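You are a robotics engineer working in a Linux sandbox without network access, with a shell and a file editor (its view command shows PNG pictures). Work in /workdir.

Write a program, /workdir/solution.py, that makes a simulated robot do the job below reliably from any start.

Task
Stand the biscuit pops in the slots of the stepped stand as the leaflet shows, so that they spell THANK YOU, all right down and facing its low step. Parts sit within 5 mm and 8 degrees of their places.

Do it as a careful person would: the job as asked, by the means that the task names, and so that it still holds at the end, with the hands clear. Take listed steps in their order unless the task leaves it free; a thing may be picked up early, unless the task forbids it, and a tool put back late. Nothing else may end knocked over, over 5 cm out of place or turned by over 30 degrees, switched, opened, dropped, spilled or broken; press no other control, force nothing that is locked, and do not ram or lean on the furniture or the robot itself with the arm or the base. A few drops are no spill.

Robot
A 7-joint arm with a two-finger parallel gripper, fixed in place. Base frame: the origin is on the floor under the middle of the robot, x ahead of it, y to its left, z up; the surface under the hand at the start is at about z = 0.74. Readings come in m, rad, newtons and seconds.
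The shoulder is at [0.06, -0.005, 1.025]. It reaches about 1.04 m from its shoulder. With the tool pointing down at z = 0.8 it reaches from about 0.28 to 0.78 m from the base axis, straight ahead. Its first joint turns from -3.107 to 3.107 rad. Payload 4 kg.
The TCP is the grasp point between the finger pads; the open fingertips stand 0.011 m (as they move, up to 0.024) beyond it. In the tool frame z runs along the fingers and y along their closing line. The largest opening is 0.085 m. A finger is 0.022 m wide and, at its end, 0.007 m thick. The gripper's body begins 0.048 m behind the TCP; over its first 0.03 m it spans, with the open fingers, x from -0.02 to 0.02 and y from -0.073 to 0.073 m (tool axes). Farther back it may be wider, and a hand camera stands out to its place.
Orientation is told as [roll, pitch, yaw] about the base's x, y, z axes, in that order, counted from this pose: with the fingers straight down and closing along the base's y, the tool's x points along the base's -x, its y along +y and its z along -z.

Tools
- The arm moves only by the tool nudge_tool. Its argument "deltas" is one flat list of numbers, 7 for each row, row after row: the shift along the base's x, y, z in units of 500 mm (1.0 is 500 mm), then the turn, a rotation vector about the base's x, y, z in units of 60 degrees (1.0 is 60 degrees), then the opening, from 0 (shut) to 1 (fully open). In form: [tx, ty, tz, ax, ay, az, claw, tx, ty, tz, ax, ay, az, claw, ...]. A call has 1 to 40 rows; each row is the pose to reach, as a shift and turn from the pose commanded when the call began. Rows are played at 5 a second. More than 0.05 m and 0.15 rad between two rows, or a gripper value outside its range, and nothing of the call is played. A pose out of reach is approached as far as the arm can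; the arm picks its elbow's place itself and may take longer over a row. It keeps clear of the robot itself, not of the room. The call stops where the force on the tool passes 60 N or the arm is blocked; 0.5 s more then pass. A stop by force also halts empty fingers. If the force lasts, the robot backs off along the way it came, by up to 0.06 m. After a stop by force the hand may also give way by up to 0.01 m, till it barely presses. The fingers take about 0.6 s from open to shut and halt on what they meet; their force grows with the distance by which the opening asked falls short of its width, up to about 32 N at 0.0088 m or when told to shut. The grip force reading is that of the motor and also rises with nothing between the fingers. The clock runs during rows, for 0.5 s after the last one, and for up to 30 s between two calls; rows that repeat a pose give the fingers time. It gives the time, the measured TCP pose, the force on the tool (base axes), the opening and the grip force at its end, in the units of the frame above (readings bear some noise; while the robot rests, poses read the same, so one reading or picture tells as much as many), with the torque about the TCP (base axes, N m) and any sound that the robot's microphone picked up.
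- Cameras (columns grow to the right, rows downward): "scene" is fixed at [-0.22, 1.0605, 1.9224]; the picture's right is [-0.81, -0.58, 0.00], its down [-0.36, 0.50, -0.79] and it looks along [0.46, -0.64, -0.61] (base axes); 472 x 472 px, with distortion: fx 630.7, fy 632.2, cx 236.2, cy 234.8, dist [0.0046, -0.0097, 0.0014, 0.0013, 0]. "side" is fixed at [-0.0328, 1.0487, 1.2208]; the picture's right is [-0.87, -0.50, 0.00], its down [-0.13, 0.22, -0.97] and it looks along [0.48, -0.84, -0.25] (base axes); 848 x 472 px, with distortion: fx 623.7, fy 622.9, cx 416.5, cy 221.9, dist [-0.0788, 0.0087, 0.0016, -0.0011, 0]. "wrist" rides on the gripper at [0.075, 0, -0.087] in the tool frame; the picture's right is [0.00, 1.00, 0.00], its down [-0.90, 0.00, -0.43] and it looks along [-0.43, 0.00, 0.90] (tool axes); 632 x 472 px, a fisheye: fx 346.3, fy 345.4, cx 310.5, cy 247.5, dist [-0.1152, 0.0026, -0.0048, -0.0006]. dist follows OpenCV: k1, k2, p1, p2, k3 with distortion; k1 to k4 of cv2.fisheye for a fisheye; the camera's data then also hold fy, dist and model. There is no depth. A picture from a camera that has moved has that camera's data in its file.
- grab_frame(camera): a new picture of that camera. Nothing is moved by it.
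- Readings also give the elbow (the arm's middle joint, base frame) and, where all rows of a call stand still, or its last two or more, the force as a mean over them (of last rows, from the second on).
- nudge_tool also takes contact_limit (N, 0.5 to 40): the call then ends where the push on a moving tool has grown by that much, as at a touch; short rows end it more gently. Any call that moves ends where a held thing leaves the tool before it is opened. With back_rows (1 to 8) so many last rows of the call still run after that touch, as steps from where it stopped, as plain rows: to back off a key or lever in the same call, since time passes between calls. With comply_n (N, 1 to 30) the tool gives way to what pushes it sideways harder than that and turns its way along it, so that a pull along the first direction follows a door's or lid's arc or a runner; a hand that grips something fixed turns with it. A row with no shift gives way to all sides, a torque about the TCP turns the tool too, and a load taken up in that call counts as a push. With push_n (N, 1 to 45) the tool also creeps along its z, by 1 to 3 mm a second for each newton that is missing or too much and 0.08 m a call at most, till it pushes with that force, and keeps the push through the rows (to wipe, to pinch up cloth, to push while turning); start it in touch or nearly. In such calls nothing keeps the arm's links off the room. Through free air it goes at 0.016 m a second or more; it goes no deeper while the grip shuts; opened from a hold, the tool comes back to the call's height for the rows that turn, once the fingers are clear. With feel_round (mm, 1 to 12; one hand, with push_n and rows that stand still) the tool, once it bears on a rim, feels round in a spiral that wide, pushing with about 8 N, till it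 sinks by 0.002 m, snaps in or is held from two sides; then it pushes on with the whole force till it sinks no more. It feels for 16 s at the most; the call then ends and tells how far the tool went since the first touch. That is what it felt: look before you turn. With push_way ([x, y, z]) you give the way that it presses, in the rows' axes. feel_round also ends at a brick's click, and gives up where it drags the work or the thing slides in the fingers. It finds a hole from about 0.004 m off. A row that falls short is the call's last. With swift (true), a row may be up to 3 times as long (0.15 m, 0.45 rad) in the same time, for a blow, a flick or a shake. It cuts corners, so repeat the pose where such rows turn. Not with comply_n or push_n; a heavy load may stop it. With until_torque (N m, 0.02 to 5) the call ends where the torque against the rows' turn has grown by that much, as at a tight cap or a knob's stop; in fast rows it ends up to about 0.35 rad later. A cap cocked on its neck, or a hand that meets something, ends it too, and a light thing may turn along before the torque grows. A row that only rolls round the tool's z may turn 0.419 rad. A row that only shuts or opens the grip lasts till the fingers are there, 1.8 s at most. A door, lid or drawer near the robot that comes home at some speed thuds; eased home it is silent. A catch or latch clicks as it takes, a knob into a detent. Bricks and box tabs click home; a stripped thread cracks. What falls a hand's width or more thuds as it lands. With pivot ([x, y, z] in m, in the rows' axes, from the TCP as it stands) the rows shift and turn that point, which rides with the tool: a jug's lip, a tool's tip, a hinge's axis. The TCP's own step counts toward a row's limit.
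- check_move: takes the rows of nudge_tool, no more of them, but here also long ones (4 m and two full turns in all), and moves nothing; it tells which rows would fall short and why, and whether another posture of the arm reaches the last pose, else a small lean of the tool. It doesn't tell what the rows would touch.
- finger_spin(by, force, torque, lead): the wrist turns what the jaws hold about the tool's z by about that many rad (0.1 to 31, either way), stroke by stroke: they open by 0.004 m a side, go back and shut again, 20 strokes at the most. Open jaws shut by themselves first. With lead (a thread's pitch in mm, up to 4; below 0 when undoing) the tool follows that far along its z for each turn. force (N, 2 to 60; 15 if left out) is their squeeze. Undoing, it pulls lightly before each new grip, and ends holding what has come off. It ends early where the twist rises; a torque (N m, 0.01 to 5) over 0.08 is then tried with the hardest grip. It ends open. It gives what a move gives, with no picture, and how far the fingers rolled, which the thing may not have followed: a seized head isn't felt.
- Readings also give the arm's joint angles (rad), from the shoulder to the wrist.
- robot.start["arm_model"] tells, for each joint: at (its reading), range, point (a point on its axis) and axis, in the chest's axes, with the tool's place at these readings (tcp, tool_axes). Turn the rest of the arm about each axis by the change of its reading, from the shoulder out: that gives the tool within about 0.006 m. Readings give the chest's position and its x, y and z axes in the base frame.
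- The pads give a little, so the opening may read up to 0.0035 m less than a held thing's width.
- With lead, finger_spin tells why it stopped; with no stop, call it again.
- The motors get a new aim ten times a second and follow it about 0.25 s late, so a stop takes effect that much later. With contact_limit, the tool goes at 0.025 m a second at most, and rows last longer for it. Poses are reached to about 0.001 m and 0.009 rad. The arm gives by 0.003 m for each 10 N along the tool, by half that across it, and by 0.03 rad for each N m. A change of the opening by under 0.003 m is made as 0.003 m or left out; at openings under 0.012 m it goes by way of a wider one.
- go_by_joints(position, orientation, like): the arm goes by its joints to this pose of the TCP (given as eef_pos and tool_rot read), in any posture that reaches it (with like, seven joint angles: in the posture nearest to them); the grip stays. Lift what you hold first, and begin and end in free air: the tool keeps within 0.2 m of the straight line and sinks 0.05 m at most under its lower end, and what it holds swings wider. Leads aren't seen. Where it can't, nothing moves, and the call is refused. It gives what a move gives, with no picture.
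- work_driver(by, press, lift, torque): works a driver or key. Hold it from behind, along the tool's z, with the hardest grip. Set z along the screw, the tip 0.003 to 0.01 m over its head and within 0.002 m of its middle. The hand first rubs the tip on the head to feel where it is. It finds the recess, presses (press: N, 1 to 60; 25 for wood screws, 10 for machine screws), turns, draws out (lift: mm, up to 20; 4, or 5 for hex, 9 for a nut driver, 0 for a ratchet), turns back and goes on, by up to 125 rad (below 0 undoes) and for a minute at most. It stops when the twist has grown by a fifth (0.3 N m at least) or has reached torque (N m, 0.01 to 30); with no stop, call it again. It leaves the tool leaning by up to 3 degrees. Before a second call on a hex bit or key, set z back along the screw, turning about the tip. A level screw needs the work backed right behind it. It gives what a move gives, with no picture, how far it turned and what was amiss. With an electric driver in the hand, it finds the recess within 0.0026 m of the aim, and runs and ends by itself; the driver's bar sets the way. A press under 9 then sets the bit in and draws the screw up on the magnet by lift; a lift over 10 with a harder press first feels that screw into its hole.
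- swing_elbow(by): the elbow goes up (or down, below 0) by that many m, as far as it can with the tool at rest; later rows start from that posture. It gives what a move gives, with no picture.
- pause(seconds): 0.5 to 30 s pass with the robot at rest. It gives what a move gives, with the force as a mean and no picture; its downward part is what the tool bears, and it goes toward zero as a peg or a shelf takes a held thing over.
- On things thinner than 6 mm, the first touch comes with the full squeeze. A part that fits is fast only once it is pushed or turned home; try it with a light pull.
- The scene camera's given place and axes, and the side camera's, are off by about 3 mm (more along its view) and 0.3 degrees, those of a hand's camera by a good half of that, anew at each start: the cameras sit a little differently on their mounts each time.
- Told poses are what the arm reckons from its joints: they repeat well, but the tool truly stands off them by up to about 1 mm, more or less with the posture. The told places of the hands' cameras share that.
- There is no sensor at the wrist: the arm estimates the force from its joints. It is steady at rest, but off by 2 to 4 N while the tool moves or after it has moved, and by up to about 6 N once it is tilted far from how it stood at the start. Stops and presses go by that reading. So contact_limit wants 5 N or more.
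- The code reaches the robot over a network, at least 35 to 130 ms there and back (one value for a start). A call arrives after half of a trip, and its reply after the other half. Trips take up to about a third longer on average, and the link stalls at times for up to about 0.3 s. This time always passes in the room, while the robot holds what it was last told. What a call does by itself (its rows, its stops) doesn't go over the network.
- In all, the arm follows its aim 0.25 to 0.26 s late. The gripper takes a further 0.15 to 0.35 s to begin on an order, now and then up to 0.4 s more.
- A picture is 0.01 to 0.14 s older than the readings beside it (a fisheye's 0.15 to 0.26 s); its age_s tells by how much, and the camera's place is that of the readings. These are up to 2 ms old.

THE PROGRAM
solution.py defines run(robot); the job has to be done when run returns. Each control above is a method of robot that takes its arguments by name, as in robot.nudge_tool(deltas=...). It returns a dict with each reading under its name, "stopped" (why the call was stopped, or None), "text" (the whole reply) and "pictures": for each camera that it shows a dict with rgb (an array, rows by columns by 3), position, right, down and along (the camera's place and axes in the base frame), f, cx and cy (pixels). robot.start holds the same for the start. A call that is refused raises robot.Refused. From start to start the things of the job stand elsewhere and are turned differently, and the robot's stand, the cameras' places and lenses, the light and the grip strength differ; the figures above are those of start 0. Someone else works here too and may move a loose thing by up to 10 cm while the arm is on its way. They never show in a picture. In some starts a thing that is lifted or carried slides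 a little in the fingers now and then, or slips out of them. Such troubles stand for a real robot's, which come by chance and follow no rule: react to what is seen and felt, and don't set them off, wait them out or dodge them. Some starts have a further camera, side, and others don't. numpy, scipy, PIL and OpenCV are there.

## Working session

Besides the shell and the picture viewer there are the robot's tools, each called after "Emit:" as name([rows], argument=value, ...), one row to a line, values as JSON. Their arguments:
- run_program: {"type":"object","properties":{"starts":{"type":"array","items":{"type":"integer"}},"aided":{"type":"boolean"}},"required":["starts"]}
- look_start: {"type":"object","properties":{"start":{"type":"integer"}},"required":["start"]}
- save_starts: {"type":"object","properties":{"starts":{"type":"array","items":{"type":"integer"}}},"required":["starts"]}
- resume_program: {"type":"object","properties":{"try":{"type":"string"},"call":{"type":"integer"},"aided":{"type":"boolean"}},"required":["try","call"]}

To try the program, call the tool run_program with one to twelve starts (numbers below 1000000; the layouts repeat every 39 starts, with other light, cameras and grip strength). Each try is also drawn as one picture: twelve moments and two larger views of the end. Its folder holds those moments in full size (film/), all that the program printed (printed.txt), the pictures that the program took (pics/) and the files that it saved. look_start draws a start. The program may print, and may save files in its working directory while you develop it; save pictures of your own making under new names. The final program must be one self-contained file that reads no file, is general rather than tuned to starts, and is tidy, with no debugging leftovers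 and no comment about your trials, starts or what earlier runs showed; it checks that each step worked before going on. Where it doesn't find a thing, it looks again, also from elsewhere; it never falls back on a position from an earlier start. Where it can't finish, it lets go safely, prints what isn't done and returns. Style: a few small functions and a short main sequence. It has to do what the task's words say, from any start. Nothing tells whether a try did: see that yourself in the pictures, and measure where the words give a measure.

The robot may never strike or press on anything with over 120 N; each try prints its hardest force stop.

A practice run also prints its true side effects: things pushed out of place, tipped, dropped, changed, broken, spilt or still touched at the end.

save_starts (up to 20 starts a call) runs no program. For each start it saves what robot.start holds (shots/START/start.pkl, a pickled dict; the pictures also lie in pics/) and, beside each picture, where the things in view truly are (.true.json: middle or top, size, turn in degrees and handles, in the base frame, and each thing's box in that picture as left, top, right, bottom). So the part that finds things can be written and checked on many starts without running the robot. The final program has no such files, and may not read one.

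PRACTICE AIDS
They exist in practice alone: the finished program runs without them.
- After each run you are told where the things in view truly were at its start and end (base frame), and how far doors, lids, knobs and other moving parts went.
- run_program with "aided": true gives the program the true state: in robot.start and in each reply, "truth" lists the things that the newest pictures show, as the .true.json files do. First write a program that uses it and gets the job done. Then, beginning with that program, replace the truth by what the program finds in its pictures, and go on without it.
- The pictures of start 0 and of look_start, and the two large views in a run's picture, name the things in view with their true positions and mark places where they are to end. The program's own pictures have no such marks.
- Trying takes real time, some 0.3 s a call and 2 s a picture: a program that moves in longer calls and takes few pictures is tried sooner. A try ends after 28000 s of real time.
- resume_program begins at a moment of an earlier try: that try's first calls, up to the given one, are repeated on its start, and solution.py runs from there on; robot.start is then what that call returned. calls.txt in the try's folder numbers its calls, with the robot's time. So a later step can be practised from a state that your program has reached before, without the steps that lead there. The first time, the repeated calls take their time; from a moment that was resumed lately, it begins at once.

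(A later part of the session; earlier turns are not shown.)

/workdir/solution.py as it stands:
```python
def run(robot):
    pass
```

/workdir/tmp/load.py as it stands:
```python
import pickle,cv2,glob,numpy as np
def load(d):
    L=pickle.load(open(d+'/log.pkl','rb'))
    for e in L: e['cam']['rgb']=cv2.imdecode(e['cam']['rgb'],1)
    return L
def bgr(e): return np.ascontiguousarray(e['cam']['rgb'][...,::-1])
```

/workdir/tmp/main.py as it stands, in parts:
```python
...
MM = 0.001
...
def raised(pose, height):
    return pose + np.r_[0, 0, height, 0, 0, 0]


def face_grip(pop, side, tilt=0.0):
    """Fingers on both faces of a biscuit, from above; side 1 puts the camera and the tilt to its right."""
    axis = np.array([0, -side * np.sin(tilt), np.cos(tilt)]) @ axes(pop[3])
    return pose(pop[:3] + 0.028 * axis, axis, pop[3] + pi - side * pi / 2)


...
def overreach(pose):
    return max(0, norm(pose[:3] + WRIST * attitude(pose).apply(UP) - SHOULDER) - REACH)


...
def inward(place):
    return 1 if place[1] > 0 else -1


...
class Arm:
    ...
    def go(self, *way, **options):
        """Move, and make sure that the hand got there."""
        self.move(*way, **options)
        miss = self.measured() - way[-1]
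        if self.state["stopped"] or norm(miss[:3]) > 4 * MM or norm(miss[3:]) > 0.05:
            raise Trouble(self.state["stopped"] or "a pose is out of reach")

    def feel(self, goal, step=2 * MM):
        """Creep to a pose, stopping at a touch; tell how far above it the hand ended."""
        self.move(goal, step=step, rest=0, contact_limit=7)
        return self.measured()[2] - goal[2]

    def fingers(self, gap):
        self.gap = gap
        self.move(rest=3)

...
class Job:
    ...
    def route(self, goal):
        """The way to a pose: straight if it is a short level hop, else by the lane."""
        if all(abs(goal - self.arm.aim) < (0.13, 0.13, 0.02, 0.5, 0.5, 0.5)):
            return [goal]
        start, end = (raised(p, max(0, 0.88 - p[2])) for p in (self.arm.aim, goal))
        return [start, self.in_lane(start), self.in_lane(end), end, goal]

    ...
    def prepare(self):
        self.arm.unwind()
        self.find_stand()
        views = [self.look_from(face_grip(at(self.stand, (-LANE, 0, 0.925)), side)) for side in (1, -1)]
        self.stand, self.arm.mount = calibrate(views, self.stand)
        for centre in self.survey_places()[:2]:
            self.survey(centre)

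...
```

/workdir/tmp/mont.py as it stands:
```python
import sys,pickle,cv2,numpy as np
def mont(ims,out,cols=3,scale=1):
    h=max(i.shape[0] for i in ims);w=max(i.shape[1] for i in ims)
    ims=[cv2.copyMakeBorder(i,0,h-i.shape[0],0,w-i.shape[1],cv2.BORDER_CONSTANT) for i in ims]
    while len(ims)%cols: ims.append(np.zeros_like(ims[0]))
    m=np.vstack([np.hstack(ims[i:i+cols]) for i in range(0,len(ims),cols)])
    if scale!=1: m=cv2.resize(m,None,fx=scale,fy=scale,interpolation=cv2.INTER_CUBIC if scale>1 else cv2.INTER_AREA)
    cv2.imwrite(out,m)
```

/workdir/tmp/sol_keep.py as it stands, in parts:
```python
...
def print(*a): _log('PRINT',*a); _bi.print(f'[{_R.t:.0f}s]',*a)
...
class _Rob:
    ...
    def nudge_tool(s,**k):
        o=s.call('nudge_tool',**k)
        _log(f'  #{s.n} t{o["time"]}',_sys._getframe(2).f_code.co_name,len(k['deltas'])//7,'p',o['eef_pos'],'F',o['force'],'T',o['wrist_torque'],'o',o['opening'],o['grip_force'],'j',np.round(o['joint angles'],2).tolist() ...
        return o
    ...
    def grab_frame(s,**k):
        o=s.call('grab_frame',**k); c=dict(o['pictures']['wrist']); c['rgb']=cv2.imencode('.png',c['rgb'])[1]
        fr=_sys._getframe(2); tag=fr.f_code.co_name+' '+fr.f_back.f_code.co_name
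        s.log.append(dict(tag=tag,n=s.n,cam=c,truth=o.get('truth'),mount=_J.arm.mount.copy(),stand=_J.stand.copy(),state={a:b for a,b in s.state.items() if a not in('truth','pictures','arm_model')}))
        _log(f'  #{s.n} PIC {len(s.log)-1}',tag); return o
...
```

Emit:
resume_program(try="013_start4", call=356, aided=true)

```text
start 4: the program ran to its end; ended at 708 s after 0 calls; force stops 0; side effects: none; picture: runs/016_start4/film.png
truly, at the start (base frame, m): stepped stand middle [0.601, 0.098, 0.795], turned -95.0 degrees; teddy biscuit pop middle [0.631, 0.42, 0.794], turned -89.0 degrees; flower biscuit pop middle [0.652, -0.267, 0.793], turned -90.0 degrees; teddy biscuit pop middle [0.575, -0.18, 0.794], turned -90.0 degrees; letter t biscuit pop middle [0.554, 0.389, 0.794], turned -89.0 degrees; letter h biscuit pop middle [0.632, 0.304, 0.794], turned -89.0 degrees; letter a biscuit pop middle [0.651, -0.151, 0.794], turned -90.0 degrees; letter n biscuit pop middle [0.575, -0.238, 0.794], turned -90.0 degrees; letter k biscuit pop middle [0.629, 0.478, 0.794], turned -89.0 degrees; heart biscuit pop middle [0.555, 0.447, 0.793], turned -89.0 degrees; letter y biscuit pop middle [0.575, -0.122, 0.794], turned -90.0 degrees; letter o biscuit pop middle [0.631, 0.362, 0.794], turned -89.0 degrees; letter u biscuit pop middle [0.555, 0.331, 0.794], turned -89.0 degrees; heart biscuit pop middle [0.651, -0.209, 0.793], turned -90.0 degrees; waiting block middle [0.616, -0.195, 0.754], turned -90.0 degrees
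truly, at the end (base frame, m): stepped stand middle [0.601, 0.098, 0.795], turned -95.0 degrees; teddy biscuit pop middle [0.644, 0.013, 0.876], turned -95.0 degrees; flower biscuit pop middle [0.648, 0.094, 0.875], turned -95.0 degrees; teddy biscuit pop middle [0.655, 0.174, 0.876], turned -95.0 degrees; letter t biscuit pop middle [0.607, 0.206, 0.836], turned -95.0 degrees; letter h biscuit pop middle [0.602, 0.153, 0.836], turned -95.0 degrees; letter a biscuit pop middle [0.597, 0.099, 0.836], turned -95.0 degrees; letter n biscuit pop middle [0.593, 0.044, 0.836], turned -95.0 degrees; letter k biscuit pop middle [0.587, -0.009, 0.836], turned -95.0 degrees; heart biscuit pop middle [0.413, 0.022, 0.744], turned -36.0 degrees; letter y biscuit pop middle [0.552, 0.157, 0.796], turned -95.0 degrees; letter o biscuit pop middle [0.547, 0.104, 0.796], turned -95.0 degrees; letter u biscuit pop middle [0.542, 0.049, 0.796], turned -95.0 degrees; heart biscuit pop middle [0.558, 0.211, 0.795], turned -95.0 degrees; waiting block middle [0.616, -0.195, 0.754], turned -90.0 degrees
```

Emit:
resume_program(try="013_start4", call=376, aided=true)

```text
start 4: the program ran to its end; ended at 751 s after 0 calls; force stops 0; side effects: pp heart8 broken; pp heart8 is still touched; picture: runs/017_start4/film.png
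truly, at the start (base frame, m): stepped stand middle [0.601, 0.098, 0.795], turned -95.0 degrees; teddy biscuit pop middle [0.631, 0.42, 0.794], turned -89.0 degrees; flower biscuit pop middle [0.652, -0.267, 0.793], turned -90.0 degrees; teddy biscuit pop middle [0.575, -0.18, 0.794], turned -90.0 degrees; letter t biscuit pop middle [0.554, 0.389, 0.794], turned -89.0 degrees; letter h biscuit pop middle [0.632, 0.304, 0.794], turned -89.0 degrees; letter a biscuit pop middle [0.651, -0.151, 0.794], turned -90.0 degrees; letter n biscuit pop middle [0.575, -0.238, 0.794], turned -90.0 degrees; letter k biscuit pop middle [0.629, 0.478, 0.794], turned -89.0 degrees; heart biscuit pop middle [0.555, 0.447, 0.793], turned -89.0 degrees; letter y biscuit pop middle [0.575, -0.122, 0.794], turned -90.0 degrees; letter o biscuit pop middle [0.631, 0.362, 0.794], turned -89.0 degrees; letter u biscuit pop middle [0.555, 0.331, 0.794], turned -89.0 degrees; heart biscuit pop middle [0.651, -0.209, 0.793], turned -90.0 degrees; waiting block middle [0.616, -0.195, 0.754], turned -90.0 degrees
truly, at the end (base frame, m): stepped stand middle [0.601, 0.098, 0.795], turned -95.0 degrees; teddy biscuit pop middle [0.644, 0.013, 0.876], turned -95.0 degrees; flower biscuit pop middle [0.648, 0.094, 0.875], turned -95.0 degrees; teddy biscuit pop middle [0.655, 0.174, 0.876], turned -95.0 degrees; letter t biscuit pop middle [0.607, 0.206, 0.836], turned -95.0 degrees; letter h biscuit pop middle [0.602, 0.153, 0.836], turned -95.0 degrees; letter a biscuit pop middle [0.597, 0.099, 0.836], turned -95.0 degrees; letter n biscuit pop middle [0.593, 0.044, 0.836], turned -95.0 degrees; letter k biscuit pop middle [0.587, -0.009, 0.836], turned -95.0 degrees; heart biscuit pop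 middle [0.38, 0.026, 0.772], turned -1.0 degrees; letter y biscuit pop middle [0.552, 0.157, 0.796], turned -95.0 degrees; letter o biscuit pop middle [0.547, 0.104, 0.796], turned -95.0 degrees; letter u biscuit pop middle [0.542, 0.049, 0.796], turned -95.0 degrees; heart biscuit pop middle [0.558, 0.211, 0.795], turned -95.0 degrees; waiting block middle [0.616, -0.195, 0.754], turned -90.0 degrees; drying block middle [0.596, 0.39, 0.754], turned -89.0 degrees
```

```bash
cd /workdir && for r in runs/01[013]*; do echo $r $(grep -o ' o 0.0[01][0-9]* [0-9.]*' $r/out.txt | awk '$3>2{print $3}' | sort -n | awk '{a[NR]=$1} END{print a[1],a[int(NR/2)],a[NR]}'); done; grep -B3 -A3 'FEEL transfer' runs/013_start4/out.txt | grep -o ' o 0.0[01][0-9]* [0-9.]*' | tr '\n' ';'
```

```text
runs/010_start13 6.0 17.0 22.0
runs/010_start26 5.6 16.2 20.5
runs/010_start3 8.3 18.7 23.5
runs/010_start4 5.9 24.5 27.1
runs/011_start101 5.4 15.6 22.2
runs/011_start102 4.8 15.3 18.4
runs/011_start103 6.1 16.1 19.7
runs/011_start104 10.5 21.0 28.8
runs/011_start26 6.0 15.9 19.7
runs/011_start4 21.4 24.1 27.1
runs/013_start105 3.7 13.0 21.3
runs/013_start4 8.9 24.9 29.4
 o 0.0088 25.8; o 0.0088 25.7; o 0.0088 25.9; o 0.0088 26.2; o 0.0088 25.9; o 0.0088 25.8; o 0.0088 25.6; o 0.0088 25.6; o 0.0088 25.4; o 0.0108 22.1; o 0.0108 21.4; o 0.0108 21.6; o 0.0108 23.6; o 0.0108 24.9; o 0.0108 24.3; o 0.0108 24.1; o 0.0108 23.5; o 0.0108 23.8; o 0.0108 24.1; o 0.0108 24.4; o 0.006 0.0; o 0.0108 22.1; o 0.0108 22.1; o 0.0108 21.9; o 0.0104 23.2; o 0.0104 23.2; o 0.0104 22.8; o 0.0088 27.0; o 0.0088 26.9; o 0.0088 26.1; o 0.0108 24.3; o 0.0108 23.9; o 0.0108 23.8; o 0.0108 24.0; o 0.0108 24.5; o 0.0108 24.4; o 0.0108 22.2; o 0.0108 21.4; o 0.0108 21.1; o 0.0108 21.3; o 0.0108 21.1; o 0.0108 21.6; o 0.0088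 25.1; o 0.0088 25.5; o 0.0088 26.2;
```

```bash
cd /workdir && cat > tmp/exp.py <<'E'

def run(robot):
    j=Job(robot); j.prepare(); a=j.arm
    last={'T':6,'H':5,'A':4,'N':3.5,'K':3,'Y':2.5,'O':2,'U':1,'teddy':[5,4],'flower':[3],'heart':[2,6]}
    for name,pop in list(j.pops):
        g=last[name]; g=g.pop() if isinstance(g,list) else g
        side=inward(pop); grip=min((face_grip(pop,side,t) for t in radians(range(0,27,2))),key=lambda p:overreach(raised(p,.035)))
        a.gap=0.022; a.go(*j.route(raised(grip,.035))); a.feel(grip,step=5*MM); out=[]
        for gap in ([11,10.5,10,9.5,9,8,7] if len(name)==1 else [9,8.5,8,7.5,7])+[g]:
            a.fingers(gap*MM); out.append(f"{gap}:{a.state['opening']*1e3:.1f}/{a.state['grip_force']:.0f}"); a.fingers(0.018)
        print(name,round(pop[1],2),*out); a.go(raised(grip,.035))
E
cat tmp/main.py tmp/exp.py > solution.py
```

```text
(no output)
```

Emit:
run_program(starts=[4,105,104], aided=true)

```text
start 4: the program ran to its end; ended at 413 s after 242 calls; force stops 0; side effects: none; picture: runs/018_start4/film.png
truly, at the start (base frame, m): stepped stand middle [0.601, 0.098, 0.795], turned -95.0 degrees; teddy biscuit pop middle [0.631, 0.42, 0.794], turned -89.0 degrees; flower biscuit pop middle [0.652, -0.267, 0.793], turned -90.0 degrees; teddy biscuit pop middle [0.575, -0.18, 0.794], turned -90.0 degrees; letter t biscuit pop middle [0.554, 0.389, 0.794], turned -89.0 degrees; letter h biscuit pop middle [0.632, 0.304, 0.794], turned -89.0 degrees; letter a biscuit pop middle [0.651, -0.151, 0.794], turned -90.0 degrees; letter n biscuit pop middle [0.575, -0.238, 0.794], turned -90.0 degrees; letter k biscuit pop middle [0.629, 0.478, 0.794], turned -89.0 degrees; heart biscuit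 pop middle [0.555, 0.447, 0.793], turned -89.0 degrees; letter y biscuit pop middle [0.575, -0.122, 0.794], turned -90.0 degrees; letter o biscuit pop middle [0.631, 0.362, 0.794], turned -89.0 degrees; letter u biscuit pop middle [0.555, 0.331, 0.794], turned -89.0 degrees; heart biscuit pop middle [0.651, -0.209, 0.793], turned -90.0 degrees; waiting block middle [0.616, -0.195, 0.754], turned -90.0 degrees
truly, at the end (base frame, m): stepped stand middle [0.601, 0.098, 0.795], turned -95.0 degrees; teddy biscuit pop middle [0.632, 0.42, 0.794], turned -89.0 degrees; flower biscuit pop middle [0.651, -0.267, 0.793], turned -90.0 degrees; teddy biscuit pop middle [0.575, -0.18, 0.794], turned -90.0 degrees; letter t biscuit pop middle [0.554, 0.389, 0.794], turned -89.0 degrees; letter h biscuit pop middle [0.631, 0.303, 0.794], turned -89.0 degrees; letter a biscuit pop middle [0.65, -0.151, 0.794], turned -90.0 degrees; letter n biscuit pop middle [0.574, -0.238, 0.794], turned -90.0 degrees; letter k biscuit pop middle [0.629, 0.478, 0.794], turned -89.0 degrees; heart biscuit pop middle [0.555, 0.447, 0.793], turned -89.0 degrees; letter y biscuit pop middle [0.574, -0.122, 0.794], turned -90.0 degrees; letter o biscuit pop middle [0.63, 0.362, 0.794], turned -89.0 degrees; letter u biscuit pop middle [0.554, 0.332, 0.794], turned -89.0 degrees; heart biscuit pop middle [0.651, -0.209, 0.793], turned -90.0 degrees; drying block middle [0.596, 0.39, 0.754], turned -89.0 degrees; pop display leaflet middle [0.845, 0.064, 0.873], turned -98.0 degrees
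heart -0.21 9:9.6/0 8.5:9.2/6 8:9.2/5 7.5:9.2/27 7:9.2/10 6:8.8/30
A -0.15 11:11.2/1 10.5:11.2/0 10:10.8/3 9.5:10.8/20 9:10.8/10 8:10.8/21 7:10.8/24 4:10.8/25
N -0.24 11:11.2/1 10.5:10.8/3 10:10.8/4 9.5:10.8/21 9:10.8/9 8:10.8/23 7:10.8/24 3.5:10.8/25
flower -0.27 9:9.6/5 8.5:9.2/4 8:8.8/24 7.5:8.8/26 7:8.8/27 3:8.5/31
Y -0.12 11:11.2/0 10.5:11.2/3 10:10.8/4 9.5:10.8/21 9:10.8/10 8:10.8/21 7:10.8/24 2.5:10.0/31
teddy -0.18 9:9.2/3 8.5:9.2/3 8:8.8/25 7.5:8.8/27 7:8.8/28 4:8.1/32
H 0.3 11:11.2/0 10.5:11.2/3 10:10.8/4 9.5:10.8/21 9:10.8/10 8:10.8/21 7:10.8/24 5:10.0/25
heart 0.45 9:9.2/3 8.5:9.2/3 8:8.8/25 7.5:8.5/27 7:8.5/6 2:8.5/22
T 0.39 11:11.2/1 10.5:11.2/0 10:11.2/3 9.5:10.8/20 9:10.8/10 8:10.8/21 7:10.8/24 6:10.4/25
teddy 0.42 9:9.6/0 8.5:9.6/1 8:8.8/24 7.5:8.8/27 7:8.5/29 5:8.1/32
K 0.48 11:11.2/0 10.5:11.2/3 10:11.2/5 9.5:10.8/20 9:10.8/10 8:10.8/14 7:10.8/23 3:10.4/25
O 0.36 11:11.2/2 10.5:11.2/1 10:11.2/3 9.5:9.6/0 9:10.0/4 8:10.0/8 7:9.6/27 2:9.6/32
U 0.33 11:11.2/2 10.5:11.2/0 10:11.2/4 9.5:9.6/0 9:9.6/1 8:9.6/8 7:9.6/12 1:8.5/44

start 105: the program ran to its end; ended at 405 s after 242 calls; force stops 0; side effects: none; picture: runs/018_start105/film.png
truly, at the start (base frame, m): stepped stand middle [0.6, 0.046, 0.795], turned -98.0 degrees; teddy biscuit pop middle [0.634, 0.358, 0.794], turned -103.0 degrees; flower biscuit pop middle [0.628, -0.32, 0.793], turned -92.0 degrees; teddy biscuit pop middle [0.555, -0.23, 0.794], turned -92.0 degrees; letter t biscuit pop middle [0.552, 0.347, 0.794], turned -103.0 degrees; letter h biscuit pop middle [0.607, 0.245, 0.794], turned -103.0 degrees; letter a biscuit pop middle [0.631, -0.204, 0.794], turned -92.0 degrees; letter n biscuit pop middle [0.552, -0.288, 0.794], turned -92.0 degrees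; letter k biscuit pop middle [0.646, 0.415, 0.794], turned -103.0 degrees; heart biscuit pop middle [0.566, 0.403, 0.793], turned -103.0 degrees; letter y biscuit pop middle [0.556, -0.172, 0.794], turned -92.0 degrees; letter o biscuit pop middle [0.62, 0.302, 0.794], turned -103.0 degrees; letter u biscuit pop middle [0.54, 0.29, 0.794], turned -103.0 degrees; heart biscuit pop middle [0.63, -0.262, 0.793], turned -92.0 degrees; waiting block middle [0.595, -0.246, 0.754], turned -92.0 degrees; pop display leaflet middle [0.85, 0.064, 0.873], turned -88.0 degrees
truly, at the end (base frame, m): stepped stand middle [0.6, 0.046, 0.795], turned -98.0 degrees; teddy biscuit pop middle [0.634, 0.358, 0.794], turned -103.0 degrees; flower biscuit pop middle [0.628, -0.32, 0.793], turned -92.0 degrees; teddy biscuit pop middle [0.554, -0.23, 0.794], turned -92.0 degrees; letter t biscuit pop middle [0.552, 0.347, 0.794], turned -103.0 degrees; letter h biscuit pop middle [0.607, 0.245, 0.794], turned -103.0 degrees; letter a biscuit pop middle [0.631, -0.204, 0.794], turned -92.0 degrees; letter n biscuit pop middle [0.551, -0.288, 0.794], turned -92.0 degrees; letter k biscuit pop middle [0.646, 0.417, 0.794], turned -103.0 degrees; heart biscuit pop middle [0.566, 0.403, 0.793], turned -103.0 degrees; letter y biscuit pop middle [0.556, -0.172, 0.794], turned -92.0 degrees; letter o biscuit pop middle [0.62, 0.302, 0.794], turned -103.0 degrees; letter u biscuit pop middle [0.539, 0.291, 0.794], turned -103.0 degrees; heart biscuit pop middle [0.629, -0.262, 0.793], turned -92.0 degrees; drying block middle [0.593, 0.338, 0.754], turned -103.0 degrees; pop display leaflet middle [0.85, 0.064, 0.873], turned -88.0 degrees
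heart -0.26 9:9.2/1 8.5:9.2/2 8:9.2/12 7.5:9.2/4 7:9.2/6 6:9.2/14
A -0.2 11:11.2/2 10.5:11.2/0 10:11.2/2 9.5:10.9/9 9:10.9/4 8:10.9/11 7:10.9/10 4:10.9/11
N -0.29 11:11.2/0 10.5:11.2/1 10:11.2/2 9.5:10.9/9 9:10.9/4 8:10.9/10 7:10.9/11 3.5:10.9/15
flower -0.32 9:9.6/1 8.5:9.6/1 8:9.2/13 7.5:9.2/4 7:9.2/6 3:9.2/16
Y -0.17 11:11.6/0 10.5:11.2/1 10:11.2/2 9.5:10.9/9 9:10.9/4 8:10.9/10 7:10.9/11 2.5:10.9/16
teddy -0.23 9:9.2/2 8.5:9.2/2 8:9.2/12 7.5:9.2/4 7:9.2/6 4:9.2/14
H 0.24 11:11.6/0 10.5:11.2/2 10:11.2/2 9.5:10.9/9 9:11.2/4 8:10.9/10 7:10.9/11 5:10.9/16
teddy 0.36 9:9.2/2 8.5:9.2/1 8:9.2/13 7.5:9.2/4 7:9.2/5 5:9.2/13
K 0.41 11:11.2/1 10.5:11.2/2 10:11.2/2 9.5:11.2/9 9:11.2/9 8:11.2/7 7:11.2/10 3:10.9/14
T 0.35 11:11.2/0 10.5:11.2/1 10:11.2/2 9.5:10.9/10 9:10.9/4 8:10.9/11 7:10.9/11 6:10.9/12
heart 0.4 9:9.2/2 8.5:9.2/2 8:9.2/12 7.5:9.2/4 7:9.2/5 2:9.2/14
O 0.3 11:11.6/0 10.5:11.2/1 10:11.2/2 9.5:10.9/10 9:11.2/4 8:10.9/11 7:10.9/11 2:10.9/16
U 0.29 11:11.2/0 10.5:11.2/2 10:11.2/2 9.5:10.9/10 9:11.2/4 8:10.9/11 7:10.9/11 1:10.9/21

start 104: the program ran to its end; ended at 382 s after 223 calls; force stops 0; side effects: pp u11 broken; picture: runs/018_start104/film.png
truly, at the start (base frame, m): stepped stand middle [0.592, 0.048, 0.795], turned -90.0 degrees; teddy biscuit pop middle [0.651, 0.357, 0.794], turned -91.0 degrees; flower biscuit pop middle [0.638, -0.313, 0.793], turned -81.0 degrees; teddy biscuit pop middle [0.549, -0.239, 0.794], turned -81.0 degrees; letter t biscuit pop middle [0.574, 0.329, 0.794], turned -91.0 degrees; letter h biscuit pop middle [0.649, 0.241, 0.794], turned -91.0 degrees; letter a biscuit pop middle [0.619, -0.199, 0.794], turned -81.0 degrees; letter n biscuit pop middle [0.558, -0.297, 0.794], turned -81.0 degrees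; letter k biscuit pop middle [0.651, 0.415, 0.794], turned -91.0 degrees; heart biscuit pop middle [0.576, 0.387, 0.793], turned -91.0 degrees; letter y biscuit pop middle [0.539, -0.182, 0.794], turned -81.0 degrees; letter o biscuit pop middle [0.65, 0.299, 0.794], turned -91.0 degrees; letter u biscuit pop middle [0.574, 0.271, 0.794], turned -91.0 degrees; heart biscuit pop middle [0.629, -0.256, 0.793], turned -81.0 degrees; waiting block middle [0.592, -0.247, 0.754], turned -81.0 degrees
truly, at the end (base frame, m): stepped stand middle [0.592, 0.048, 0.795], turned -90.0 degrees; teddy biscuit pop middle [0.651, 0.357, 0.794], turned -91.0 degrees; flower biscuit pop middle [0.639, -0.313, 0.793], turned -81.0 degrees; teddy biscuit pop middle [0.55, -0.239, 0.794], turned -81.0 degrees; letter t biscuit pop middle [0.574, 0.329, 0.794], turned -91.0 degrees; letter h biscuit pop middle [0.649, 0.241, 0.794], turned -91.0 degrees; letter a biscuit pop middle [0.618, -0.199, 0.794], turned -81.0 degrees; letter n biscuit pop middle [0.557, -0.297, 0.794], turned -81.0 degrees; letter k biscuit pop middle [0.651, 0.415, 0.794], turned -91.0 degrees; heart biscuit pop middle [0.575, 0.387, 0.793], turned -91.0 degrees; letter y biscuit pop middle [0.539, -0.182, 0.794], turned -81.0 degrees; letter o biscuit pop middle [0.65, 0.299, 0.794], turned -91.0 degrees; letter u biscuit pop middle [0.573, 0.271, 0.794], turned -91.0 degrees; heart biscuit pop middle [0.628, -0.256, 0.793], turned -81.0 degrees; drying block middle [0.616, 0.328, 0.754], turned -91.0 degrees; pop display leaflet middle [0.836, 0.075, 0.873], turned -91.0 degrees
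A -0.2 11:11.2/0 10.5:11.2/0 10:11.2/3 9.5:8.7/35 9:9.2/3 8:9.2/4 7:8.7/29 4:8.7/32
heart -0.26 9:10.1/0 8.5:9.2/5 8:9.2/4 7.5:8.7/25 7:8.4/27 6:8.7/12
flower -0.31 9:9.5/5 8.5:9.2/4 8:9.2/25 7.5:9.2/26 7:9.2/10 3:8.7/30
teddy -0.24 9:9.2/1 8.5:9.2/2 8:8.7/26 7.5:8.7/26 7:8.7/27 4:8.4/32
N -0.3 11:11.2/0 10.5:11.2/2 10:10.9/4 9.5:10.9/5 9:10.9/21 8:10.4/22 7:10.4/23 3.5:9.2/25
H 0.24 11:11.2/2 10.5:11.2/0 10:11.2/3 9.5:9.2/39 9:9.2/2 8:9.2/3 7:8.7/11 5:8.7/30
T 0.33 11:11.2/0 10.5:11.2/3 10:11.2/4 9.5:10.9/5 9:10.9/21 8:10.9/22 7:10.9/18 6:10.4/23
heart 0.39 9:9.5/0 8.5:9.2/2 8:8.7/25 7.5:8.7/27 7:8.7/28 2:8.4/33
teddy 0.36 9:9.2/3 8.5:9.2/3 8:9.2/26 7.5:8.7/26 7:9.2/11 5:8.7/30
K 0.42 11:11.2/2 10.5:11.2/0 10:11.2/3 9.5:10.9/20 9:10.9/9 8:10.9/14 7:10.9/23 3:10.1/32
U 0.27 11:11.2/0 10.5:11.2/2 10:11.2/4 9.5:10.9/5 9:10.9/20 8:10.4/22 7:10.4/24 1:8.1/44
O 0.3 11:11.2/2 10.5:11.2/1 10:11.2/3 9.5:11.2/4 9:10.9/20 8:10.9/22 7:10.9/22 2:10.1/30
```

```bash
cd /workdir && cat > solution.py <<'E'
def run(robot):
    for gap in (7,):
        o=robot.nudge_tool(deltas=[0,0,0,0,0,0,gap/85]*4); print(gap,o['opening'],o['grip_force'],o['force'],o['eef_pos'])
    robot.grab_frame(camera='wrist')
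E
cd tmp; python3 - <<'E'
from ev import *
from mont import mont
L=load('/workdir/runs/013_start4')
print([t for t in L[78]['truth'] if 'heart' in t['name']])
mont([bgr(L[78])],'m.png',1,1.5)
E
```

```text
[{'name': 'heart biscuit pop', 'centre': [0.38, 0.026, 0.744], 'size': [0.045, 0.009, 0.094], 'yaw': 0.0, 'tilt': 90, 'foot_top_z': [0.74, 0.749]}, {'name': 'heart biscuit pop', 'centre': [0.558, 0.211, 0.795], 'size': [0.045, 0.009, 0.094], 'yaw': -95.0, 'tilt': 3, 'foot_top_z': [0.748, 0.843]}]
```

Emit:
resume_program(try="013_start4", call=374, aided=true)

```text
start 4: the program ran to its end; ended at 749 s after 2 calls; force stops 0; side effects: pp heart8 broken; pp heart8 is still touched; picture: runs/019_start4/film.png
truly, at the start (base frame, m): stepped stand middle [0.601, 0.098, 0.795], turned -95.0 degrees; teddy biscuit pop middle [0.631, 0.42, 0.794], turned -89.0 degrees; flower biscuit pop middle [0.652, -0.267, 0.793], turned -90.0 degrees; teddy biscuit pop middle [0.575, -0.18, 0.794], turned -90.0 degrees; letter t biscuit pop middle [0.554, 0.389, 0.794], turned -89.0 degrees; letter h biscuit pop middle [0.632, 0.304, 0.794], turned -89.0 degrees; letter a biscuit pop middle [0.651, -0.151, 0.794], turned -90.0 degrees; letter n biscuit pop middle [0.575, -0.238, 0.794], turned -90.0 degrees; letter k biscuit pop middle [0.629, 0.478, 0.794], turned -89.0 degrees; heart biscuit pop middle [0.555, 0.447, 0.793], turned -89.0 degrees; letter y biscuit pop middle [0.575, -0.122, 0.794], turned -90.0 degrees; letter o biscuit pop middle [0.631, 0.362, 0.794], turned -89.0 degrees; letter u biscuit pop middle [0.555, 0.331, 0.794], turned -89.0 degrees; heart biscuit pop middle [0.651, -0.209, 0.793], turned -90.0 degrees; waiting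 block middle [0.616, -0.195, 0.754], turned -90.0 degrees
truly, at the end (base frame, m): stepped stand middle [0.601, 0.098, 0.795], turned -95.0 degrees; teddy biscuit pop middle [0.644, 0.013, 0.876], turned -95.0 degrees; flower biscuit pop middle [0.648, 0.094, 0.875], turned -95.0 degrees; teddy biscuit pop middle [0.655, 0.174, 0.876], turned -95.0 degrees; letter t biscuit pop middle [0.607, 0.206, 0.836], turned -95.0 degrees; letter h biscuit pop middle [0.602, 0.153, 0.836], turned -95.0 degrees; letter a biscuit pop middle [0.597, 0.099, 0.836], turned -95.0 degrees; letter n biscuit pop middle [0.593, 0.044, 0.836], turned -95.0 degrees; letter k biscuit pop middle [0.587, -0.009, 0.836], turned -95.0 degrees; heart biscuit pop middle [0.38, 0.026, 0.744], turned -1.0 degrees; letter y biscuit pop middle [0.552, 0.157, 0.796], turned -95.0 degrees; letter o biscuit pop middle [0.547, 0.104, 0.796], turned -95.0 degrees; letter u biscuit pop middle [0.542, 0.049, 0.796], turned -95.0 degrees; heart biscuit pop middle [0.558, 0.211, 0.795], turned -95.0 degrees; waiting block middle [0.616, -0.195, 0.754], turned -90.0 degrees; drying block middle [0.596, 0.39, 0.754], turned -89.0 degrees
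7 0.0085 28.5 [2.0, -0.2, -1.8] [0.3804, 0.0286, 0.7645]
```

```bash
cd /workdir; wc tmp/main.py; sed -n 1,330p tmp/main.py
```

```text
  653  3948 30759 tmp/main.py
"""Stand the biscuit pops in the stepped stand so that they spell THANK YOU.

A place is [x, y, z, heading]; a thing's own axes are back, left and up, and a pop's origin is the
middle of its biscuit. A tool pose is [x, y, z, lean about x, lean about y, spin]. The spin stays
between 0 and a full turn, so the wrist never winds up. Things are found by fitting models of their
colour edges to the pictures of the hand camera.
"""
import cv2
import numpy as np
from numpy import pi, radians
from numpy.linalg import norm
from scipy.optimize import least_squares
from scipy.spatial.transform import Rotation

# ---------------------------------------------------------------- the job and its measures

MM = 0.001
UP = np.array([0.0, 0.0, 1.0])
TABLE, BLOCK_TOP = 0.74, 0.768
STICK, SEATED = 0.074, 0.052  # a biscuit's middle over its stick's tip, and over its slot's mouth
# The leaflet's steps, in order: how far back, how high, the slots' pitch, the pops from the left.
STEPS = [(0.05, 0.85, 0.080, ["teddy", "flower", "teddy"]),
         (0.00, 0.81, 0.054, ["T", "H", "A", "N", "K"]),
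         (-0.05, 0.77, 0.054, ["heart", "Y", "O", "U", "heart"])]
SLOTS = [(name, np.array([x, pitch * ((len(row) - 1) / 2 - i), z]))
         for x, z, pitch, row in STEPS for i, name in enumerate(row)]

HOME = np.array([0.42, 0, 1.08, 0, 0, pi / 2])
POSTURE = [0, 0.25, 0, 1.5, 0, 1.4, -1.57]
SHOULDER, WRIST, REACH = np.array([0.06, 0, 1.025]), 0.31, 0.722
CRUISE, LANE = 0.955, 0.12  # the hand travels this high, this far before the stand's middle
SLANT = radians(55)  # lean of the hand as it takes a lying pop to stand it up


class Trouble(Exception):
    """A step did not work."""


def axes(heading):
    """Back, left and up of a thing with this heading."""
    c, s = np.cos(heading), np.sin(heading)
    return np.array([[c, s, 0], [-s, c, 0], UP])


def at(place, offset):
    """The place that lies at an offset in another place's own axes."""
    return np.r_[place[:3] + np.asarray(offset) @ axes(place[3]), place[3]]


def offset_from(place, point):
    return axes(place[3]) @ (point[:3] - place[:3])


def lattice(place, span, step):
    """Places round a place: span and step are for back, left and heading."""
    ticks = [np.linspace(-s, s, 2 * round(s / d) + 1) for s, d in zip(span, step)]
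    grid = np.stack(np.meshgrid(*ticks), -1).reshape(-1, 3)
    return place + np.c_[grid[:, :2] @ axes(place[3])[:2], grid[:, 2]]


# ---------------------------------------------------------------- edge models
# A model has one row for each bit of edge: a point on either side and the change of tone between.
# They are drawn in mm, with outlines running anticlockwise.

def tone(rgb):
    """Colour and brightness on a log scale: steps in it don't depend on the light."""
    r, g, b = np.moveaxis(np.log(np.float32(rgb) + 6), -1, 0)
    return np.stack([r - g, b - g, 0.133 * (r + g + b)], -1)


def edge(path, inner, outer, colours, spacing=3):
    path = np.array(path, float)
    length = np.r_[0, np.cumsum(norm(np.diff(path, axis=0), axis=1))]
    ticks = np.linspace(0, length[-1], round(length[-1] / spacing) + 1)
    knots = np.stack([np.interp(ticks, length, column) for column in path.T], 1)
    middle, ahead = (knots[1:] + knots[:-1]) / 2, np.diff(knots, axis=0)
    out = ahead[:, ::-1] * [1, -1] / norm(ahead, axis=1)[:, None]
    contrast = np.tile(tone(colours[0]) - tone(colours[1]), (len(out), 1))
    return np.c_[middle + inner * out, middle + outer * out, contrast]


def stroke(path, width, colours, spacing=3):
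    return np.r_[edge(path, 0, width, colours, spacing), edge(path, 0, -width, colours, spacing)]


def drawn(origin, plane, *edges):
    rows = np.concatenate(edges)
    return np.c_[(origin + rows[:, :2] @ plane) * MM, (origin + rows[:, 2:4] @ plane) * MM, rows[:, 4:]]


def ring(rx, ry=None, x=0, y=0, start=0):
    angle = np.linspace(start, 2 * pi, 49)
    return np.c_[x + rx * np.cos(angle), y + (ry or rx) * np.sin(angle)]


def mirrored(*half):
    return np.r_[np.array(half), np.array(half[-2::-1]) * [-1, 1]]


WHITE, GREY, BLACK, CREAM = (200, 200, 200), (140, 140, 140), (55, 55, 55), (225, 205, 180)
WOOD, SHADE, BIRCH, GOLD = (190, 150, 105), (135, 105, 75), (185, 145, 100), (170, 145, 90)
BISCUIT, FUR, YELLOW, PURPLE = (205, 150, 90), (185, 140, 105), (195, 170, 60), (145, 110, 175)
PINK, GREEN, INK, ROSE = (200, 105, 130), (120, 165, 120), (95, 35, 55), (130, 85, 100)
FLAT, FRONT, SIDE = np.array([[(0, -1, 0), (1, 0, 0)], [(0, -1, 0), UP], [(1, 0, 0), UP]])
HEART = mirrored((0, -20.5), (17.5, -2.5), (22, 6), (22, 12.5), (17.5, 18.5), (11, 20.5), (4.5, 17.5), (0, 12.5))
TEDDY = mirrored((0, -21), (16, -21), (21, -16), (22, -11), (19, -5), (12.5, 1), (15.5, 8), (16, 19), (12, 23),
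                 (8, 20.5), (0, 21))
FLOWER = ring(1) * (19 + 1.7 * np.cos(np.linspace(0, 12 * pi, 49)))[:, None]
LETTERS = {"T": [[(-8, 10), (8, 10)], [(0, 9), (0, -10.5)]],
           "H": [[(-7.3, 10.5), (-7.3, -10.5)], [(7.3, 10.5), (7.3, -10.5)], [(-4.5, 0), (4.5, 0)]],
           "A": [[(-8.3, -11), (0, 11), (8.3, -11)], [(-3.5, -3.5), (3.5, -3.5)]],
           "N": [[(-7.3, -10.5), (-7.3, 10.5), (7.3, -10.5), (7.3, 10.5)]],
           "K": [[(-6.8, 10.5), (-6.8, -10.5)], [(7.2, 10.5), (-5, 0), (7.2, -10.5)]],
           "Y": [[(-8.5, 10.5), (0, 0), (8.5, 10.5)], [(0, 0), (0, -10.5)]],
           "O": [ring(8.8, 10)],
           "U": [[(-7.5, 10.5), *ring(7.5, y=-2.8, start=pi), (7.5, 10.5)]]}


def decoration(name):
    """The rim of a pop's icing, and the marks that are piped on it."""
    if name == "teddy":
        eyes = [edge(ring(1, x=x, y=12), -1, 2, (SHADE, FUR), 1.5) for x in (-7.3, 7.3)]
        muzzle = edge(ring(5.4, y=5), -1.5, 1.5, (CREAM, FUR))
        belly = edge(HEART * 0.28 - [0, 10.5], -1.5, 1.5, (PINK, FUR), 1.5)
        return edge(TEDDY[5:-5] * 0.9, -1.5, 1.5, (FUR, BISCUIT)), [*eyes, muzzle, belly]
    if name == "flower":
        return edge(FLOWER, -2, 2, (YELLOW, BISCUIT)), [edge(ring(5.5), -2, 2, (WHITE, YELLOW), 2)]
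    if name == "heart":
        return edge(HEART, -2, 2, (PURPLE, BISCUIT)), []
    icing = GREEN if name in "YOU" else PINK
    return edge(ring(19.6), -2, 2, (icing, BISCUIT), 4), [stroke(line, 3, (INK, icing)) for line in LETTERS[name]]


def standing_pop(name):
    rim, marks = decoration(name)
    return np.concatenate([drawn((-4.8, 0, 0), FRONT, rim)] + [drawn((-6.8, 0, 0), FRONT, mark) for mark in marks])


def lying_pop(name, face_up):
    """A pop that lies flat, head to the back; the origin is on the table under its biscuit."""
    stick = edge([(-4.75, -26), (-4.75, -72), (4.75, -72), (4.75, -26)], -2, 2, (BIRCH, SHADE), 4)
    if face_up:
        rim, marks = decoration(name)
        return np.r_[drawn((0, 0, 9), FLAT, rim, *marks)[::2], drawn((0, 0, 4), FLAT, stick)]
    outline = {"teddy": TEDDY, "heart": HEART * 1.03, "flower": FLOWER * 1.05}.get(name, ring(21.5))
    return np.r_[drawn((0, 0, 10), FLAT, edge(outline, -2, 2, (BISCUIT, SHADE), 4)), drawn((0, 0, 8), FLAT, stick)]


def stand_step(x, z):
    """The pink stripe on a step's riser, and the ends of its tread."""
    stripe = stroke([(-138, 0), (138, 0)], 14, (ROSE, WHITE), 20)
    ends = [edge([(140 * s, -20 * s), (140 * s, 20 * s)], -5, 5, (WHITE, WOOD), 6) for s in (1, -1)]
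    return np.r_[drawn((x - 25, 0, z - 11.5), FRONT, stripe), drawn((x, 0, z), FLAT, *ends)]


FACES = {name: standing_pop(name) for name, _ in SLOTS}
STAND = np.concatenate([stand_step(x / MM, z / MM) for x, z, _, _ in STEPS])
RIM = drawn((0, 0, 0.5), FLAT, edge(mirrored((0, -4.4), (7, -4.4), (8.3, -3), (8.3, 3), (7, 4.4), (0, 4.4)),
                                    0, 2.5, (GOLD, WHITE), 1.5))
RIMS = np.concatenate([RIM[::2] + np.r_[slot, slot, 0, 0, 0] for _, slot in SLOTS])
TIP = drawn((0, 0, 0), SIDE, stroke([(0, 0), (0, 16)], 2.5, (BIRCH, GREY), 2))  # a stick's end, edge on


# ---------------------------------------------------------------- seeing

class View:
    """A picture of the hand camera. mount is how far the camera sits off its told place and axes."""

    def __init__(self, picture, mount):
        self.picture, self.mount = picture, mount
        self.tones = tone(cv2.GaussianBlur(np.float32(picture["rgb"]), (0, 0), 0.8))

    def pixels(self, points):
        p = self.picture
        told = np.array([p["right"], p["down"], p["along"]])
        origin = (p["position"] + self.mount[:3] @ told).astype(points.dtype)
        frame = (Rotation.from_rotvec(self.mount[3:]).as_matrix() @ told).astype(points.dtype)
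        x, y, z = np.moveaxis((points - origin) @ frame.T, -1, 0)
        radius = np.hypot(x, y) + 1e-9
        angle = np.arctan2(radius, z)
        scale = angle * np.polyval(np.r_[p["dist"][3::-1], 1].astype(points.dtype), angle * angle) / radius
        return p["cx"] + p["f"] * x * scale, p["cy"] + p["fy"] * y * scale

    def tones_at(self, points, places):
        (x, y, z), c, s = points.T, np.cos(places[:, 3:]), np.sin(places[:, 3:])
        points = places[:, None, :3] + np.stack(np.broadcast_arrays(c * x - s * y, s * x + c * y, z), -1)
        u, v = self.pixels(points)
        return cv2.remap(self.tones, np.float32(u), np.float32(v), cv2.INTER_LINEAR, borderMode=cv2.BORDER_REPLICATE)

    def scores(self, model, places):
        """How well the picture shows a model's edges at each place, from -1 to 1."""
        inner, outer, contrast = np.split(np.float32(model), 3, axis=1)
        size, scores = norm(contrast, axis=1), []
        for part in np.array_split(np.float32(places), len(places) // 1000 + 1):
            step = self.tones_at(inner, part) - self.tones_at(outer, part)
            strength = np.sqrt(np.einsum("nmc,nmc->nm", step, step) + (size / 2) ** 2)
            scores.append((np.einsum("nmc,mc->nm", step, contrast) / strength / size).mean(1))
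        return np.concatenate(scores)

    def fit(self, model, place, span, step):
        """The best place of a model within a span, and its score."""
        span, step = np.array(span), np.array(step)
        for _ in range(5):
            places = lattice(place, span, step)
            scores = self.scores(model, places)
            place, span, step = places[scores.argmax()], step * (span > 0), step / 2
        return place, scores.max()

    def stand(self, guess):
        """The stand's place, roughly from its steps and then from its slots, and the steps' score."""
        rough, score = self.fit(STAND, guess, (0.17, 0.25, radians(30)), (6 * MM, 10 * MM, radians(2.5)))
        return self.slots(rough, 0.07)[0], score

    def slots(self, guess, sideways):
        return self.fit(RIMS, guess, (6 * MM, sideways, radians(2)), (2 * MM, 2 * MM, radians(1)))

    def rim(self, guess, span):
        return self.fit(RIM, guess, (span, span, 0), (MM, MM, 1))

    def pops(self, centre, span):
        """Name and place of each pop that stands within a span, with its face this way."""
        step = (3 * MM, 3 * MM, radians(15))
        places, found = lattice(centre, (*span, radians(30)), step), []
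        scores = np.max([self.scores(face, places) for face in FACES.values()], 0)
        while scores.max() > 0.3:
            guess = places[scores.argmax()]
            fits = {name: self.fit(face, guess, step, step) for name, face in FACES.items()}
            name = max(fits, key=lambda name: fits[name][1])
            if fits[name][1] > 0.42:
                found.append((name, fits[name][0]))
            scores[norm(places[:, :2] - guess[:2], axis=1) < 0.035] = 0
        return found

    def lying(self, name, centre, span):
        """Place of a pop that lies within a span and whether its face is up, or None."""
        for face_up, least in ((True, 0.48), (False, 0.45)):
            place, score = self.fit(lying_pop(name, face_up), centre, (*span, pi), (4 * MM, 4 * MM, radians(6)))
            if score > least:
                return place, face_up
        return None

    def standing(self, name, place, span):
        """Place of a pop of this name that stands within a span, or None."""
        return next((pop for seen, pop in self.pops(place, span) if seen == name), None)

    def shows(self, name, seat):
        pop = self.standing(name, seat, (6 * MM, 3 * MM))
        return pop is not None and norm(pop[:2] - seat[:2]) < 8 * MM


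def squared(pops):
    """The pops of one block with the heading of its rows, which is more exact than that of a face."""
    if not pops:
        return pops
    heading = np.median([pop[3] for _, pop in pops])
    back, left, _ = axes(heading) @ np.transpose([a[:3] - b[:3] for _, a in pops for _, b in pops])
    row = abs(back) < 0.03
    heading -= back[row] @ left[row] / (left[row] @ left[row] + 0.002)
    return [(name, np.r_[pop[:3], heading]) for name, pop in pops]


def calibrate(views, stand):
    """The stand's exact place and the camera's mount, from the slots' rims in opposite views."""
    rims = [(view, slot, *view.rim(at(stand, slot), 7 * MM)) for view in views for _, slot in SLOTS]
    rims = [(view, slot, view.pixels(rim[:3])) for view, slot, rim, score in rims if score > 0.25]
    if len(rims) < 10:
        raise Trouble("too few of the stand's slots are in sight")

    def misfit(x):
        for view in views:
            view.mount = x[3:]
        place = np.insert(x[:3], 2, 0)
        misses = [np.subtract(view.pixels(at(place, slot)[:3]), pixel) for view, slot, pixel in rims]
        return np.r_[np.ravel(misses) / 0.5, x[3:6] / 0.002, x[6:] / 0.004]

    x = least_squares(misfit, np.r_[np.delete(stand, 2), np.zeros(6)], loss="soft_l1", x_scale=MM).x
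    return np.insert(x[:3], 2, 0), x[3:]


# ---------------------------------------------------------------- tool poses

def pose(position, axis, spin):
    """The pose in which axis points from the fingers to the wrist."""
    hinge = np.cross(UP, axis)
    lean = hinge * np.arctan2(norm(hinge), axis[2]) / max(norm(hinge), 1e-9)
    return np.r_[position[:3], lean[:2], spin]


def attitude(pose):
    return Rotation.from_rotvec([*pose[3:5], 0]) * Rotation.from_rotvec([0, 0, pose[5]])


def raised(pose, height):
    return pose + np.r_[0, 0, height, 0, 0, 0]


def face_grip(pop, side, tilt=0.0):
    """Fingers on both faces of a biscuit, from above; side 1 puts the camera and the tilt to its right."""
    axis = np.array([0, -side * np.sin(tilt), np.cos(tilt)]) @ axes(pop[3])
    return pose(pop[:3] + 0.028 * axis, axis, pop[3] + pi - side * pi / 2)


def stick_grip(base, head, normal, slant, spin):
    """Fingers on both edges of a stick, with their lowest corner in the plane that the pop lay on."""
    axis = np.sin(slant) * head + np.cos(slant) * normal
    across = np.cos(slant) * head - np.sin(slant) * normal
    return pose(base[:3] - 0.041 * head + 0.024 * axis - 0.011 * across, axis, spin)


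def overreach(pose):
    return max(0, norm(pose[:3] + WRIST * attitude(pose).apply(UP) - SHOULDER) - REACH)


def before(pop, side, distance=0.11, height=0.035):
    """A pose for looking at a pop's face, tilted as far as the arm's reach needs."""
    poses = [face_grip(at(pop, (-distance, 0, height)), side, tilt) for tilt in radians(range(0, 31, 2))]
    return min(poses, key=overreach)


def inward(place):
    return 1 if place[1] > 0 else -1


# ---------------------------------------------------------------- the arm

class Arm:
    def __init__(self, robot):
        self.robot, self.state = robot, robot.start
        self.gap, self.mount = 0.022, np.zeros(6)
        self.aim = np.r_[np.zeros(5), pi + pi * np.sign(self.state["joint angles"][6])]
```

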